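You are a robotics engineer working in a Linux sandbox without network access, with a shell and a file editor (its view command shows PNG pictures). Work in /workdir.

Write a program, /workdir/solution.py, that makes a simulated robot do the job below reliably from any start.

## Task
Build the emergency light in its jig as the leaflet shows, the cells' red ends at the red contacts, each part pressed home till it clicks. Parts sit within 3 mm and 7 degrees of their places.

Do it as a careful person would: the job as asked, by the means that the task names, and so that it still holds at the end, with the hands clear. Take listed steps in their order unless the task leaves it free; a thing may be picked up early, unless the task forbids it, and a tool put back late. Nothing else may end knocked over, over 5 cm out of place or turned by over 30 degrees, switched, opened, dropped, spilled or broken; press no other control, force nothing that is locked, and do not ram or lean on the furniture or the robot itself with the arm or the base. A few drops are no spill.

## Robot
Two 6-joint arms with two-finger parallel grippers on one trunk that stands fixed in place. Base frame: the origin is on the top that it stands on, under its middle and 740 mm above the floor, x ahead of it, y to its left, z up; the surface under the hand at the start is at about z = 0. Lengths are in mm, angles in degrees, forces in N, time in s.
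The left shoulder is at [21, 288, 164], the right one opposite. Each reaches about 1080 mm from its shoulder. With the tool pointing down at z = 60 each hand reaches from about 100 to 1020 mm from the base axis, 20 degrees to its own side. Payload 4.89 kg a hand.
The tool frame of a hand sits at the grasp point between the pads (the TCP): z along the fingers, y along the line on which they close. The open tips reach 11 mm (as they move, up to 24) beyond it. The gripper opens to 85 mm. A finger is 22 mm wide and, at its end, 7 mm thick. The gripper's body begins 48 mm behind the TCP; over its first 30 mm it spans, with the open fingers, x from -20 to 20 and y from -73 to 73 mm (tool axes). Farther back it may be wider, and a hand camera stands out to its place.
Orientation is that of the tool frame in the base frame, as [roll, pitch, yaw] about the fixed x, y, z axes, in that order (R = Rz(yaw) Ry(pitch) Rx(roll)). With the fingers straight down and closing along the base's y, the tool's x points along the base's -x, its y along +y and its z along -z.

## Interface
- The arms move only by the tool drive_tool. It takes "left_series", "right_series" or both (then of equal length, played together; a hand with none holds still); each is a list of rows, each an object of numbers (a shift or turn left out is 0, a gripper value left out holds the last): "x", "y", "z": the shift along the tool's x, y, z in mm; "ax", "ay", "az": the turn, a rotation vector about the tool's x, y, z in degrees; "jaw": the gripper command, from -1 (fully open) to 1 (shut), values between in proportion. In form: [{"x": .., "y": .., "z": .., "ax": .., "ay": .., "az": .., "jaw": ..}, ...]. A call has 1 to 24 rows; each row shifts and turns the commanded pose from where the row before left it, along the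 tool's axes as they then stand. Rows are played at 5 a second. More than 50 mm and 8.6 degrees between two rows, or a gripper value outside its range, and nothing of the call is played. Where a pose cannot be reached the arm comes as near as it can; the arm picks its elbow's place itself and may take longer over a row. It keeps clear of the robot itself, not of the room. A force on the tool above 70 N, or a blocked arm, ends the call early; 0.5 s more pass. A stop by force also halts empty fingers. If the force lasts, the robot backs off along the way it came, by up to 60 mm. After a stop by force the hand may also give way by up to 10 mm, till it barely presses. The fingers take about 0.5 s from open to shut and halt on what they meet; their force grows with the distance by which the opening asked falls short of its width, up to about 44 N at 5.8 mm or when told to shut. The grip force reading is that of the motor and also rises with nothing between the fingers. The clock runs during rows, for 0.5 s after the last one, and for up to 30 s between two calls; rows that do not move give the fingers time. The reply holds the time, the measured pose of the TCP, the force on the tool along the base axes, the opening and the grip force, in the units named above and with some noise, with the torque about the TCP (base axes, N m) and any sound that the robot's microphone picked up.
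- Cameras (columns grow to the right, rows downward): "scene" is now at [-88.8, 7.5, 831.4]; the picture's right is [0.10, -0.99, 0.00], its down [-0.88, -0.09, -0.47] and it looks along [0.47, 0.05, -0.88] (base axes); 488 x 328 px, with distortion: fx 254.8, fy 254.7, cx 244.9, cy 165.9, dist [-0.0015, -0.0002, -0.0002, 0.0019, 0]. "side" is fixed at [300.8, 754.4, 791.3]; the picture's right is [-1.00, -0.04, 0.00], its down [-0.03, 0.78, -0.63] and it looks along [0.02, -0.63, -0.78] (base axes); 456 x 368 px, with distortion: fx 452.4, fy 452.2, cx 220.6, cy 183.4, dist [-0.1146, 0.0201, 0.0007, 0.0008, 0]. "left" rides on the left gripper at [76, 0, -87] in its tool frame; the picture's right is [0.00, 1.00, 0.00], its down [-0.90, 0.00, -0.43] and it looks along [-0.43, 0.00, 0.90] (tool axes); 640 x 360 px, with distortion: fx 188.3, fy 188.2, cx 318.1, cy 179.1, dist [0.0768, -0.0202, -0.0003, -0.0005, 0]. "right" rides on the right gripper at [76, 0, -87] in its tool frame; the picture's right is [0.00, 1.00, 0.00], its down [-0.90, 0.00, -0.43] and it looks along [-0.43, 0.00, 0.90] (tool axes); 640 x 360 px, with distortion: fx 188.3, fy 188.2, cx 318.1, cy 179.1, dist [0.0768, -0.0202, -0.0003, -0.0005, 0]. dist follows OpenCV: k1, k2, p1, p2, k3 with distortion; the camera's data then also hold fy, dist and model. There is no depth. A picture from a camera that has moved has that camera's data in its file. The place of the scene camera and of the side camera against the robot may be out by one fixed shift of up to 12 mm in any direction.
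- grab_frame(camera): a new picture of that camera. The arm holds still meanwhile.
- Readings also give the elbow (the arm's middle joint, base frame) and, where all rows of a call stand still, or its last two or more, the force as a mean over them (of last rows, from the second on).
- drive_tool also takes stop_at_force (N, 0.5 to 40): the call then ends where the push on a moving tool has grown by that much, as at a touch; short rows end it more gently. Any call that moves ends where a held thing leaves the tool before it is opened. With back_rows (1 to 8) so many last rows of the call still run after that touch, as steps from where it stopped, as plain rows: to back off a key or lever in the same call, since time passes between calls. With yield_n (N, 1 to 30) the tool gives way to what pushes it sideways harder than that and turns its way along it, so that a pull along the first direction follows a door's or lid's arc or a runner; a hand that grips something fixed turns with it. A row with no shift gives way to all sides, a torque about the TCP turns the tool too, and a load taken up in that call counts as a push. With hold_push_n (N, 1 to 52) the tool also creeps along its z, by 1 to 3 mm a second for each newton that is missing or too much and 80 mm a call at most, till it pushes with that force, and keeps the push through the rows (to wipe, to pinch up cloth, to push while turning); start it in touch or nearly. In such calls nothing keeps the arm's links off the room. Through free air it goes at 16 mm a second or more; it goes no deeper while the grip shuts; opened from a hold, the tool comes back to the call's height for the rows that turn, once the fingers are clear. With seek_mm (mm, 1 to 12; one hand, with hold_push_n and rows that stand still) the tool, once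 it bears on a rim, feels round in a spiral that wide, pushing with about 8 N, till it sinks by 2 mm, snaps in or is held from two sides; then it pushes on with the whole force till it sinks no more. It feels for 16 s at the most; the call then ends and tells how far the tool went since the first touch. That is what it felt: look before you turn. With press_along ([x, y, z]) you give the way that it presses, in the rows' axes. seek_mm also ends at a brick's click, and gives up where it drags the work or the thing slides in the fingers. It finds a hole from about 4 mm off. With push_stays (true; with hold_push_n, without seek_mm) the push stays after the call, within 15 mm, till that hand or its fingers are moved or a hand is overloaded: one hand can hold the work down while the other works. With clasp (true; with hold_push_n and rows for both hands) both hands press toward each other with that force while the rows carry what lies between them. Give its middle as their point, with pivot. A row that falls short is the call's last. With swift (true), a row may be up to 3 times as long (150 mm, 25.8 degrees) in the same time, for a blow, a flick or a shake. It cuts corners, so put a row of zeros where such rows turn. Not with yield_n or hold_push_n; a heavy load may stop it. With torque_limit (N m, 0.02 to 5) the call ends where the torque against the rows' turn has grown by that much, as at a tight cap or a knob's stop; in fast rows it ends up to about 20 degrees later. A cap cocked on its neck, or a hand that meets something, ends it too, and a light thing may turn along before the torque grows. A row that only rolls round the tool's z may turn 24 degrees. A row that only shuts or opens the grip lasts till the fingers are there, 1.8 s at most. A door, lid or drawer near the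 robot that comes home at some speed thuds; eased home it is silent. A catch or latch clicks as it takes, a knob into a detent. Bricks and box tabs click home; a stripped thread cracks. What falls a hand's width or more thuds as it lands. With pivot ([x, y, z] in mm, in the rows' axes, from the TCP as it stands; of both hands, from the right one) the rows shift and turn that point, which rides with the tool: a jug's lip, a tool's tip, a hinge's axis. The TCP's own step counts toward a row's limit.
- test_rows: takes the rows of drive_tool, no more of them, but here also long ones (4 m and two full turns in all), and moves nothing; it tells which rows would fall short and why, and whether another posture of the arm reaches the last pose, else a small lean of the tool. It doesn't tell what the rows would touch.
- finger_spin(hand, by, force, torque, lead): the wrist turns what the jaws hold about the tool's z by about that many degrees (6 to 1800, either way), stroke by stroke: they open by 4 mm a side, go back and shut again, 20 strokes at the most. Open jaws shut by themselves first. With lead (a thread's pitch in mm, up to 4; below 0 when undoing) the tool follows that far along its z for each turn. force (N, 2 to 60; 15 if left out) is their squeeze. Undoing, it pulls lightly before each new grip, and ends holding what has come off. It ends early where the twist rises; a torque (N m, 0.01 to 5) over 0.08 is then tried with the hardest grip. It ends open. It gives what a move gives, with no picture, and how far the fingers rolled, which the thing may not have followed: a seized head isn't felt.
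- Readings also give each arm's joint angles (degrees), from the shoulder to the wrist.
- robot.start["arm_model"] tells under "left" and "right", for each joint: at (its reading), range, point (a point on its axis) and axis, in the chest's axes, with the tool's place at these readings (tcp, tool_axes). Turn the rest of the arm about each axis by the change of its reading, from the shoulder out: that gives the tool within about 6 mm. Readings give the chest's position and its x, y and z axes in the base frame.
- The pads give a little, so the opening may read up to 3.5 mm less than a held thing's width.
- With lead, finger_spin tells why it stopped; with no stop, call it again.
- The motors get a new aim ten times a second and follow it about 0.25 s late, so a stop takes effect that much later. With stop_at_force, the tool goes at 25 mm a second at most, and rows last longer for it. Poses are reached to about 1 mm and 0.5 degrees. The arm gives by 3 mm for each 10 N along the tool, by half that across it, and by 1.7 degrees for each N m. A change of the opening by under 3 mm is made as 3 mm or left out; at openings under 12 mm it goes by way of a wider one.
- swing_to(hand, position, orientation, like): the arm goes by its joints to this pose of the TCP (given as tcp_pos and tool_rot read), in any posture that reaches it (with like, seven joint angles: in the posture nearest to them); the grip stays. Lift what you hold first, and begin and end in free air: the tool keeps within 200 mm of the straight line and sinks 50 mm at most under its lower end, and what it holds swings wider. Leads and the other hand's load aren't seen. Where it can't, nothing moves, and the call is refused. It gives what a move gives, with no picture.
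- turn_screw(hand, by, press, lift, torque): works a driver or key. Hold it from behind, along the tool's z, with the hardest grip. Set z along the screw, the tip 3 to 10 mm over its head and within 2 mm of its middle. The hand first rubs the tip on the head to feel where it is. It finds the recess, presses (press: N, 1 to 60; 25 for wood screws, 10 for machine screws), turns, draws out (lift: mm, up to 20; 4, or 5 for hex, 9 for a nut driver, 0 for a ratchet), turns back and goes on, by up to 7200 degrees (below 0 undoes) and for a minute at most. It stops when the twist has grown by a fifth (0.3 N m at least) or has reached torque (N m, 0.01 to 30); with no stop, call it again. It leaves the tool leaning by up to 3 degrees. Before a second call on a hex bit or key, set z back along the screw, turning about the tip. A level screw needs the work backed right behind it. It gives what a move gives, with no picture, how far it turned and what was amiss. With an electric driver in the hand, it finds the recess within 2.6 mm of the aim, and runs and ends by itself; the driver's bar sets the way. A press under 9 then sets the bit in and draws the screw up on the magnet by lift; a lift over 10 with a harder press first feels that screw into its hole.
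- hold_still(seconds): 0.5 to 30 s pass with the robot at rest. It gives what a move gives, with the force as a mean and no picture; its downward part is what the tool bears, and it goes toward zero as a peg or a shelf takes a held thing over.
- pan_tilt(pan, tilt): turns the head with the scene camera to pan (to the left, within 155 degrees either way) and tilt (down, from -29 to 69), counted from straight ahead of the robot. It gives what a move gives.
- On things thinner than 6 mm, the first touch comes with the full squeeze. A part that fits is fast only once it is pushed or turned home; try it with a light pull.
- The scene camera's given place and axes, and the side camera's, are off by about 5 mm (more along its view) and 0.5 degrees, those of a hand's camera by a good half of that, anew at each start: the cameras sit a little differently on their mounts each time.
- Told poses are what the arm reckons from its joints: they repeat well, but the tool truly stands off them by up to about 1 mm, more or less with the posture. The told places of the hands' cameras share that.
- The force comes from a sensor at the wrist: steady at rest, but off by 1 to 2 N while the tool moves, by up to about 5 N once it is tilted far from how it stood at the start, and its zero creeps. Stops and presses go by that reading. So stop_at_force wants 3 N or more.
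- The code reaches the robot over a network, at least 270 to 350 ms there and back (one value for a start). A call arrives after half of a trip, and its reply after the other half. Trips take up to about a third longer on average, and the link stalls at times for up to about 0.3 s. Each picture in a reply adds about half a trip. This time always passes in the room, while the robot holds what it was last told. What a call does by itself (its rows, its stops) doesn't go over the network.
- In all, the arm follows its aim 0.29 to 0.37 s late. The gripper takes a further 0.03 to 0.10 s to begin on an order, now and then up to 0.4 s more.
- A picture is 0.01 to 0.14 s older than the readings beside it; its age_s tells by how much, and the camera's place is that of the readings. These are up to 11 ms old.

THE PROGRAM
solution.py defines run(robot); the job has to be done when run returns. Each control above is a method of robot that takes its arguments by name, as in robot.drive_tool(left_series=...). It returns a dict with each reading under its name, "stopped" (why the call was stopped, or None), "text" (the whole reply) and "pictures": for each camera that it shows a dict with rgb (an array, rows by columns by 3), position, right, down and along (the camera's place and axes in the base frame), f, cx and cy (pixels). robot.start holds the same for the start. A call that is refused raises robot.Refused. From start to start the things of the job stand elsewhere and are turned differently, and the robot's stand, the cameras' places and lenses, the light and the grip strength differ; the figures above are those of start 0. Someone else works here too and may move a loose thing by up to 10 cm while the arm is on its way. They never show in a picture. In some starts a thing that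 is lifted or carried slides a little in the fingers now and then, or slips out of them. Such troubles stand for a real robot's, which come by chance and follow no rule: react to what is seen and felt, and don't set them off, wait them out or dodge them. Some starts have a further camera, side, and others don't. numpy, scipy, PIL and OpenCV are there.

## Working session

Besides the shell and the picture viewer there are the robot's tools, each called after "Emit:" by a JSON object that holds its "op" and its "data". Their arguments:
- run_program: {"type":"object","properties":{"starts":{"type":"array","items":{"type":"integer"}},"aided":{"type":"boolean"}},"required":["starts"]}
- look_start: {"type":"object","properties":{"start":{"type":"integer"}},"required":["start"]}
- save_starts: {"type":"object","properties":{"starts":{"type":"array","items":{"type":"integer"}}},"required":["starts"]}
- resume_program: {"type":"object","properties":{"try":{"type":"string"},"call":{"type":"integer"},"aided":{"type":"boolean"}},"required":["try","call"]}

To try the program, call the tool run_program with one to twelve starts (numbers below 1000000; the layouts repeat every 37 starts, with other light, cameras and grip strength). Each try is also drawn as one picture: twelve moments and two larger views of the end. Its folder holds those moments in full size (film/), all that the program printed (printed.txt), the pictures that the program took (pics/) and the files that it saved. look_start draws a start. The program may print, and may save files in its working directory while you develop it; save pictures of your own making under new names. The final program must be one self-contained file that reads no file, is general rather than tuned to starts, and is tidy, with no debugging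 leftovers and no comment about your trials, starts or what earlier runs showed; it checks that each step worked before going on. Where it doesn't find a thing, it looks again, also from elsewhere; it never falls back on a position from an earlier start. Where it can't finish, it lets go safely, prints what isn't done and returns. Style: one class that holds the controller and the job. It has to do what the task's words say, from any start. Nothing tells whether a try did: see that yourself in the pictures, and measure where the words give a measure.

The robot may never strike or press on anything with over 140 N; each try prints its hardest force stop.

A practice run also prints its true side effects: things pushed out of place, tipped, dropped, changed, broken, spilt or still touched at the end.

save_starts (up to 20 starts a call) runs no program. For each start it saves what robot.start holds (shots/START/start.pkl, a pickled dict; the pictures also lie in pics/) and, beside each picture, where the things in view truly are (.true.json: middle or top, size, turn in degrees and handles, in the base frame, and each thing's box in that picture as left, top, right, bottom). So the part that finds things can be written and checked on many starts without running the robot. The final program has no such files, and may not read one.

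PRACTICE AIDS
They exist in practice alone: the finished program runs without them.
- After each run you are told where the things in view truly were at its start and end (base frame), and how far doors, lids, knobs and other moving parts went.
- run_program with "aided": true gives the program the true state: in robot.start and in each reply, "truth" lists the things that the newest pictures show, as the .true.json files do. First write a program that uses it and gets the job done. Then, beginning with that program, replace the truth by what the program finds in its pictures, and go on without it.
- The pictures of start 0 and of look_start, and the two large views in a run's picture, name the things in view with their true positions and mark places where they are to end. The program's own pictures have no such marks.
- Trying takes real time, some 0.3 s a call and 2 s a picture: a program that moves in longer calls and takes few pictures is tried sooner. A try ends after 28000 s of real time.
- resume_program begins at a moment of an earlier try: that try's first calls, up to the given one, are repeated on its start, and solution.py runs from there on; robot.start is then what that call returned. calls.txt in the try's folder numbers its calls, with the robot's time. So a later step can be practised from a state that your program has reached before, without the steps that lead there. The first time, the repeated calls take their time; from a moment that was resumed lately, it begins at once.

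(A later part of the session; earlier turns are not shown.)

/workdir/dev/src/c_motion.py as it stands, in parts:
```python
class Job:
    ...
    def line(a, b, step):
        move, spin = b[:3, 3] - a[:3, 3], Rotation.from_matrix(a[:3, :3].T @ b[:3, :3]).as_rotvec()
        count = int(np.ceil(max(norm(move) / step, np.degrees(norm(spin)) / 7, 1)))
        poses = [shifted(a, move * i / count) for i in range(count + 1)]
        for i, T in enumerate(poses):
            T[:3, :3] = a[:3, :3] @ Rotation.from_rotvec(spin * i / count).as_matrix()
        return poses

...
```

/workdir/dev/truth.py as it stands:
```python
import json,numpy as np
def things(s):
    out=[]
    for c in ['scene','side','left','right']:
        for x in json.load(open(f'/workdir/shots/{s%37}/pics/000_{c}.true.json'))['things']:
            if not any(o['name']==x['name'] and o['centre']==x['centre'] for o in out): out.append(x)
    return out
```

Emit:
{"op": "run_program", "data": {"starts": [1,2,3,4], "aided": true}}

```text
start 1: the program ran to its end; ended at 18 s after 4 calls; force stops 0; side effects: none; picture: runs/016_start1/film.png
truly, at the start (base frame, mm): white led strip middle [244.0, -72.0, 5.0], turned -93.0 degrees; green cell middle [270.0, -274.0, 13.0], turned -73.0 degrees; green cell middle [546.0, -289.0, 7.0], turned 120.0 degrees; green cell middle [428.0, -459.0, 7.0], turned -135.0 degrees; charger board middle [264.0, 355.0, 9.0], turned -140.0 degrees; red fuse middle [78.0, 98.0, 6.0], turned -59.0 degrees; terminal block middle [163.0, 17.0, 9.0], turned 8.0 degrees; cable grommet middle [321.0, 245.0, 6.0], turned -146.0 degrees; cable grommet middle [248.0, 204.0, 6.0], turned -102.0 degrees; opal dome middle [409.0, -265.0, 7.0],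 turned 5.0 degrees; opal dome middle [120.0, -105.0, 7.0], turned 166.0 degrees; clear cover middle [479.0, -25.0, 17.0], turned -88.0 degrees; emergency light leaflet middle [647.0, 23.0, 133.0], turned -91.0 degrees; emergency light housing middle [350.0, -30.0, 21.0], turned -90.0 degrees; cell rest middle [283.0, -314.0, 6.0], turned -73.0 degrees
truly, at the end (base frame, mm): white led strip middle [244.0, -72.0, 5.0], turned -93.0 degrees; green cell middle [270.0, -274.0, 13.0], turned -73.0 degrees; green cell middle [546.0, -289.0, 7.0], turned 120.0 degrees; green cell middle [428.0, -459.0, 7.0], turned -135.0 degrees; charger board middle [264.0, 355.0, 9.0], turned -140.0 degrees; red fuse middle [78.0, 98.0, 6.0], turned -59.0 degrees; terminal block middle [163.0, 17.0, 9.0], turned 8.0 degrees; cable grommet middle [321.0, 245.0, 6.0], turned -146.0 degrees; cable grommet middle [248.0, 204.0, 6.0], turned -102.0 degrees; opal dome middle [409.0, -265.0, 7.0], turned 5.0 degrees; opal dome middle [120.0, -105.0, 7.0], turned 166.0 degrees; clear cover middle [479.0, -25.0, 17.0], turned -88.0 degrees; emergency light leaflet middle [647.0, 23.0, 133.0], turned -91.0 degrees; cell rest middle [283.0, -314.0, 6.0], turned -73.0 degrees; emergency light housing middle [350.0, -30.0, 21.0], turned -90.0 degrees
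9502 10.3 0.8

start 2: the program ran to its end; ended at 18 s after 4 calls; force stops 0; side effects: none; picture: runs/016_start2/film.png
truly, at the start (base frame, mm): white led strip middle [196.0, 137.0, 5.0], turned 92.0 degrees; green cell middle [510.0, -117.0, 7.0], turned 11.0 degrees; green cell middle [529.0, -222.0, 7.0], turned -128.0 degrees; green cell middle [313.0, -169.0, 7.0], turned 48.0 degrees; charger board middle [384.0, 295.0, 9.0], turned 77.0 degrees; red fuse middle [510.0, 349.0, 6.0], turned 2.0 degrees; terminal block middle [294.0, 326.0, 9.0], turned 172.0 degrees; cable grommet middle [219.0, 368.0, 6.0], turned 167.0 degrees; cable grommet middle [446.0, 287.0, 6.0], turned -69.0 degrees; opal dome middle [200.0, -236.0, 7.0], turned -158.0 degrees; opal dome middle [102.0, -56.0, 7.0], turned -144.0 degrees; pilot cap middle [246.0, -166.0, 7.0], turned 103.0 degrees; clear cover middle [472.0, 95.0, 17.0], turned -87.0 degrees; emergency light leaflet middle [648.0, 121.0, 133.0], turned -90.0 degrees; cell rest middle [380.0, -215.0, 6.0], turned -90.0 degrees; fuse stand middle [345.0, 400.0, 6.0], turned -90.0 degrees
truly, at the end (base frame, mm): white led strip middle [196.0, 137.0, 5.0], turned 92.0 degrees; green cell middle [510.0, -117.0, 7.0], turned 11.0 degrees; green cell middle [529.0, -222.0, 7.0], turned -128.0 degrees; green cell middle [313.0, -169.0, 7.0], turned 48.0 degrees; charger board middle [384.0, 295.0, 9.0], turned 77.0 degrees; red fuse middle [510.0, 349.0, 6.0], turned 2.0 degrees; terminal block middle [294.0, 326.0, 9.0], turned 172.0 degrees; cable grommet middle [219.0, 368.0, 6.0], turned 167.0 degrees; cable grommet middle [446.0, 287.0, 6.0], turned -69.0 degrees; opal dome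 middle [200.0, -236.0, 7.0], turned -158.0 degrees; opal dome middle [102.0, -56.0, 7.0], turned -144.0 degrees; pilot cap middle [246.0, -166.0, 7.0], turned 103.0 degrees; clear cover middle [472.0, 95.0, 17.0], turned -87.0 degrees; emergency light leaflet middle [648.0, 121.0, 133.0], turned -90.0 degrees; cell rest middle [380.0, -215.0, 6.0], turned -90.0 degrees; emergency light housing middle [350.0, 70.0, 21.0], turned -90.0 degrees
9503 10.4 0.9

start 3: the program ran to its end; ended at 18 s after 4 calls; force stops 0; side effects: none; picture: runs/016_start3/film.png
truly, at the start (base frame, mm): white led strip middle [89.0, 188.0, 5.0], turned -100.0 degrees; green cell middle [475.0, -243.0, 7.0], turned 162.0 degrees; green cell middle [523.0, -338.0, 7.0], turned -31.0 degrees; green cell middle [297.0, -321.0, 7.0], turned -81.0 degrees; charger board middle [380.0, 419.0, 9.0], turned -5.0 degrees; red fuse middle [275.0, 33.0, 6.0], turned -120.0 degrees; terminal block middle [301.0, 197.0, 9.0], turned 70.0 degrees; cable grommet middle [433.0, 239.0, 6.0], turned -137.0 degrees; cable grommet middle [235.0, -101.0, 6.0], turned 122.0 degrees; opal dome middle [172.0, -79.0, 7.0], turned -73.0 degrees; opal dome middle [106.0, -184.0, 7.0], turned 120.0 degrees; clear cover middle [466.0, 17.0, 17.0], turned 94.0 degrees; emergency light leaflet middle [635.0, -4.0, 133.0], turned -91.0 degrees; fuse stand middle [345.0, 300.0, 6.0], turned -90.0 degrees; cell rest middle [380.0, -315.0, 6.0], turned -90.0 degrees; emergency light housing middle [350.0, -30.0, 21.0], turned -90.0 degrees
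truly, at the end (base frame, mm): white led strip middle [89.0, 188.0, 5.0], turned -100.0 degrees; green cell middle [475.0, -243.0, 7.0], turned 162.0 degrees; green cell middle [523.0, -338.0, 7.0], turned -31.0 degrees; green cell middle [297.0, -321.0, 7.0], turned -81.0 degrees; charger board middle [380.0, 419.0, 9.0], turned -5.0 degrees; red fuse middle [275.0, 33.0, 6.0], turned -120.0 degrees; terminal block middle [301.0, 197.0, 9.0], turned 70.0 degrees; cable grommet middle [433.0, 239.0, 6.0], turned -137.0 degrees; cable grommet middle [235.0, -101.0, 6.0], turned 122.0 degrees; opal dome middle [172.0, -79.0, 7.0], turned -73.0 degrees; opal dome middle [106.0, -184.0, 7.0], turned 120.0 degrees; clear cover middle [466.0, 17.0, 17.0], turned 94.0 degrees; emergency light leaflet middle [635.0, -4.0, 133.0], turned -91.0 degrees; fuse stand middle [345.0, 300.0, 6.0], turned -90.0 degrees; cell rest middle [380.0, -315.0, 6.0], turned -90.0 degrees; emergency light housing middle [350.0, -30.0, 21.0], turned -90.0 degrees
9502 10.4 0.8

start 4: the program ran to its end; ended at 18 s after 4 calls; force stops 0; side effects: none; picture: runs/016_start4/film.png
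truly, at the start (base frame, mm): white led strip middle [141.0, 78.0, 5.0], turned 106.0 degrees; green cell middle [392.0, -255.0, 7.0], turned -144.0 degrees; green cell middle [490.0, -200.0, 7.0], turned 18.0 degrees; green cell middle [279.0, -270.0, 13.0], turned -78.0 degrees; charger board middle [423.0, 257.0, 9.0], turned 144.0 degrees; red fuse middle [322.0, 284.0, 6.0], turned -96.0 degrees; terminal block middle [188.0, 361.0, 9.0], turned 146.0 degrees; cable grommet middle [251.0, 374.0, 6.0], turned -97.0 degrees; cable grommet middle [476.0, 146.0, 6.0], turned -105.0 degrees; opal dome middle [553.0, -308.0, 7.0], turned -171.0 degrees; opal dome middle [162.0, -236.0, 7.0], turned 97.0 degrees; pilot cap middle [473.0, -34.0, 7.0], turned -126.0 degrees; clear cover middle [258.0, 89.0, 17.0], turned -89.0 degrees; emergency light leaflet middle [612.0, 65.0, 133.0], turned -92.0 degrees; emergency light housing middle [350.0, 20.0, 21.0], turned -90.0 degrees; fuse stand middle [345.0, 350.0, 6.0], turned -90.0 degrees
truly, at the end (base frame, mm): white led strip middle [141.0, 78.0, 5.0], turned 106.0 degrees; green cell middle [392.0, -255.0, 7.0], turned -144.0 degrees; green cell middle [490.0, -200.0, 7.0], turned 18.0 degrees; green cell middle [279.0, -270.0, 13.0], turned -78.0 degrees; charger board middle [423.0, 257.0, 9.0], turned 144.0 degrees; red fuse middle [322.0, 284.0, 6.0], turned -96.0 degrees; terminal block middle [188.0, 361.0, 9.0], turned 146.0 degrees; cable grommet middle [251.0, 374.0, 6.0], turned -97.0 degrees; cable grommet middle [476.0, 146.0, 6.0], turned -105.0 degrees; opal dome middle [553.0, -308.0, 7.0], turned -171.0 degrees; opal dome middle [162.0, -236.0, 7.0], turned 97.0 degrees; pilot cap middle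 [473.0, -34.0, 7.0], turned -126.0 degrees; clear cover middle [258.0, 89.0, 17.0], turned -89.0 degrees; emergency light leaflet middle [612.0, 65.0, 133.0], turned -92.0 degrees; emergency light housing middle [350.0, 20.0, 21.0], turned -90.0 degrees; fuse stand middle [345.0, 350.0, 6.0], turned -90.0 degrees
9500 10.5 0.7
```

```bash
cd /workdir/runs; ls -la --time-style=full-iso 01[6-9]*/printed.txt; cat 01[6-9]*/printed.txt
```

```text
-rw-r--r-- 1 agent agent 14 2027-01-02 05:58:32.888205425 +0000 016_start1/printed.txt
-rw-r--r-- 1 agent agent 14 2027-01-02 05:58:33.788205463 +0000 016_start2/printed.txt
-rw-r--r-- 1 agent agent 14 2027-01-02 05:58:33.388205446 +0000 016_start3/printed.txt
-rw-r--r-- 1 agent agent 14 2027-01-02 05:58:31.240205355 +0000 016_start4/printed.txt
9502 10.3 0.8
9503 10.4 0.9
9502 10.4 0.8
9500 10.5 0.7
```

```bash
cd /workdir/dev && cat > /tmp/p.py <<'E'
import sys; sys.path.insert(0,'/workdir/dev')
from truth import things
import numpy as np, cv2
im=np.full((800,1200,3),255,np.uint8)
P=lambda x,y:(int(600-y),int(700-x))
for g in range(-500,501,100): cv2.line(im,P(-100,g),P(700,g),(225,225,225)); cv2.putText(im,str(g),P(-90,g),0,.4,(0,0,0))
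for g in range(0,701,100): cv2.line(im,P(g,-600),P(g,600),(225,225,225)); cv2.putText(im,str(g),P(g,595),0,.4,(0,0,0))
for c,r in (((21,288),76),((21,-288),76),((0,0),50)): cv2.circle(im,P(*c),r,(0,0,0))
col={'grommet':(0,0,0),'board':(0,200,200),'red fuse':(0,0,255),'terminal':(0,128,255),'green cell':(0,160,0),'dome':(255,100,100),'cap':(255,0,255),'strip':(160,160,160),'cover':(255,200,0)}
for s in range(37):
    for t in things(s):
        for k,c in col.items():
            if k in t['name']: cv2.circle(im,P(*t['centre'][:2]),4,c,-1)
cv2.imwrite('/workdir/pics/a.png',im)
E
python3 /tmp/p.py
```

```text
(no output)
```

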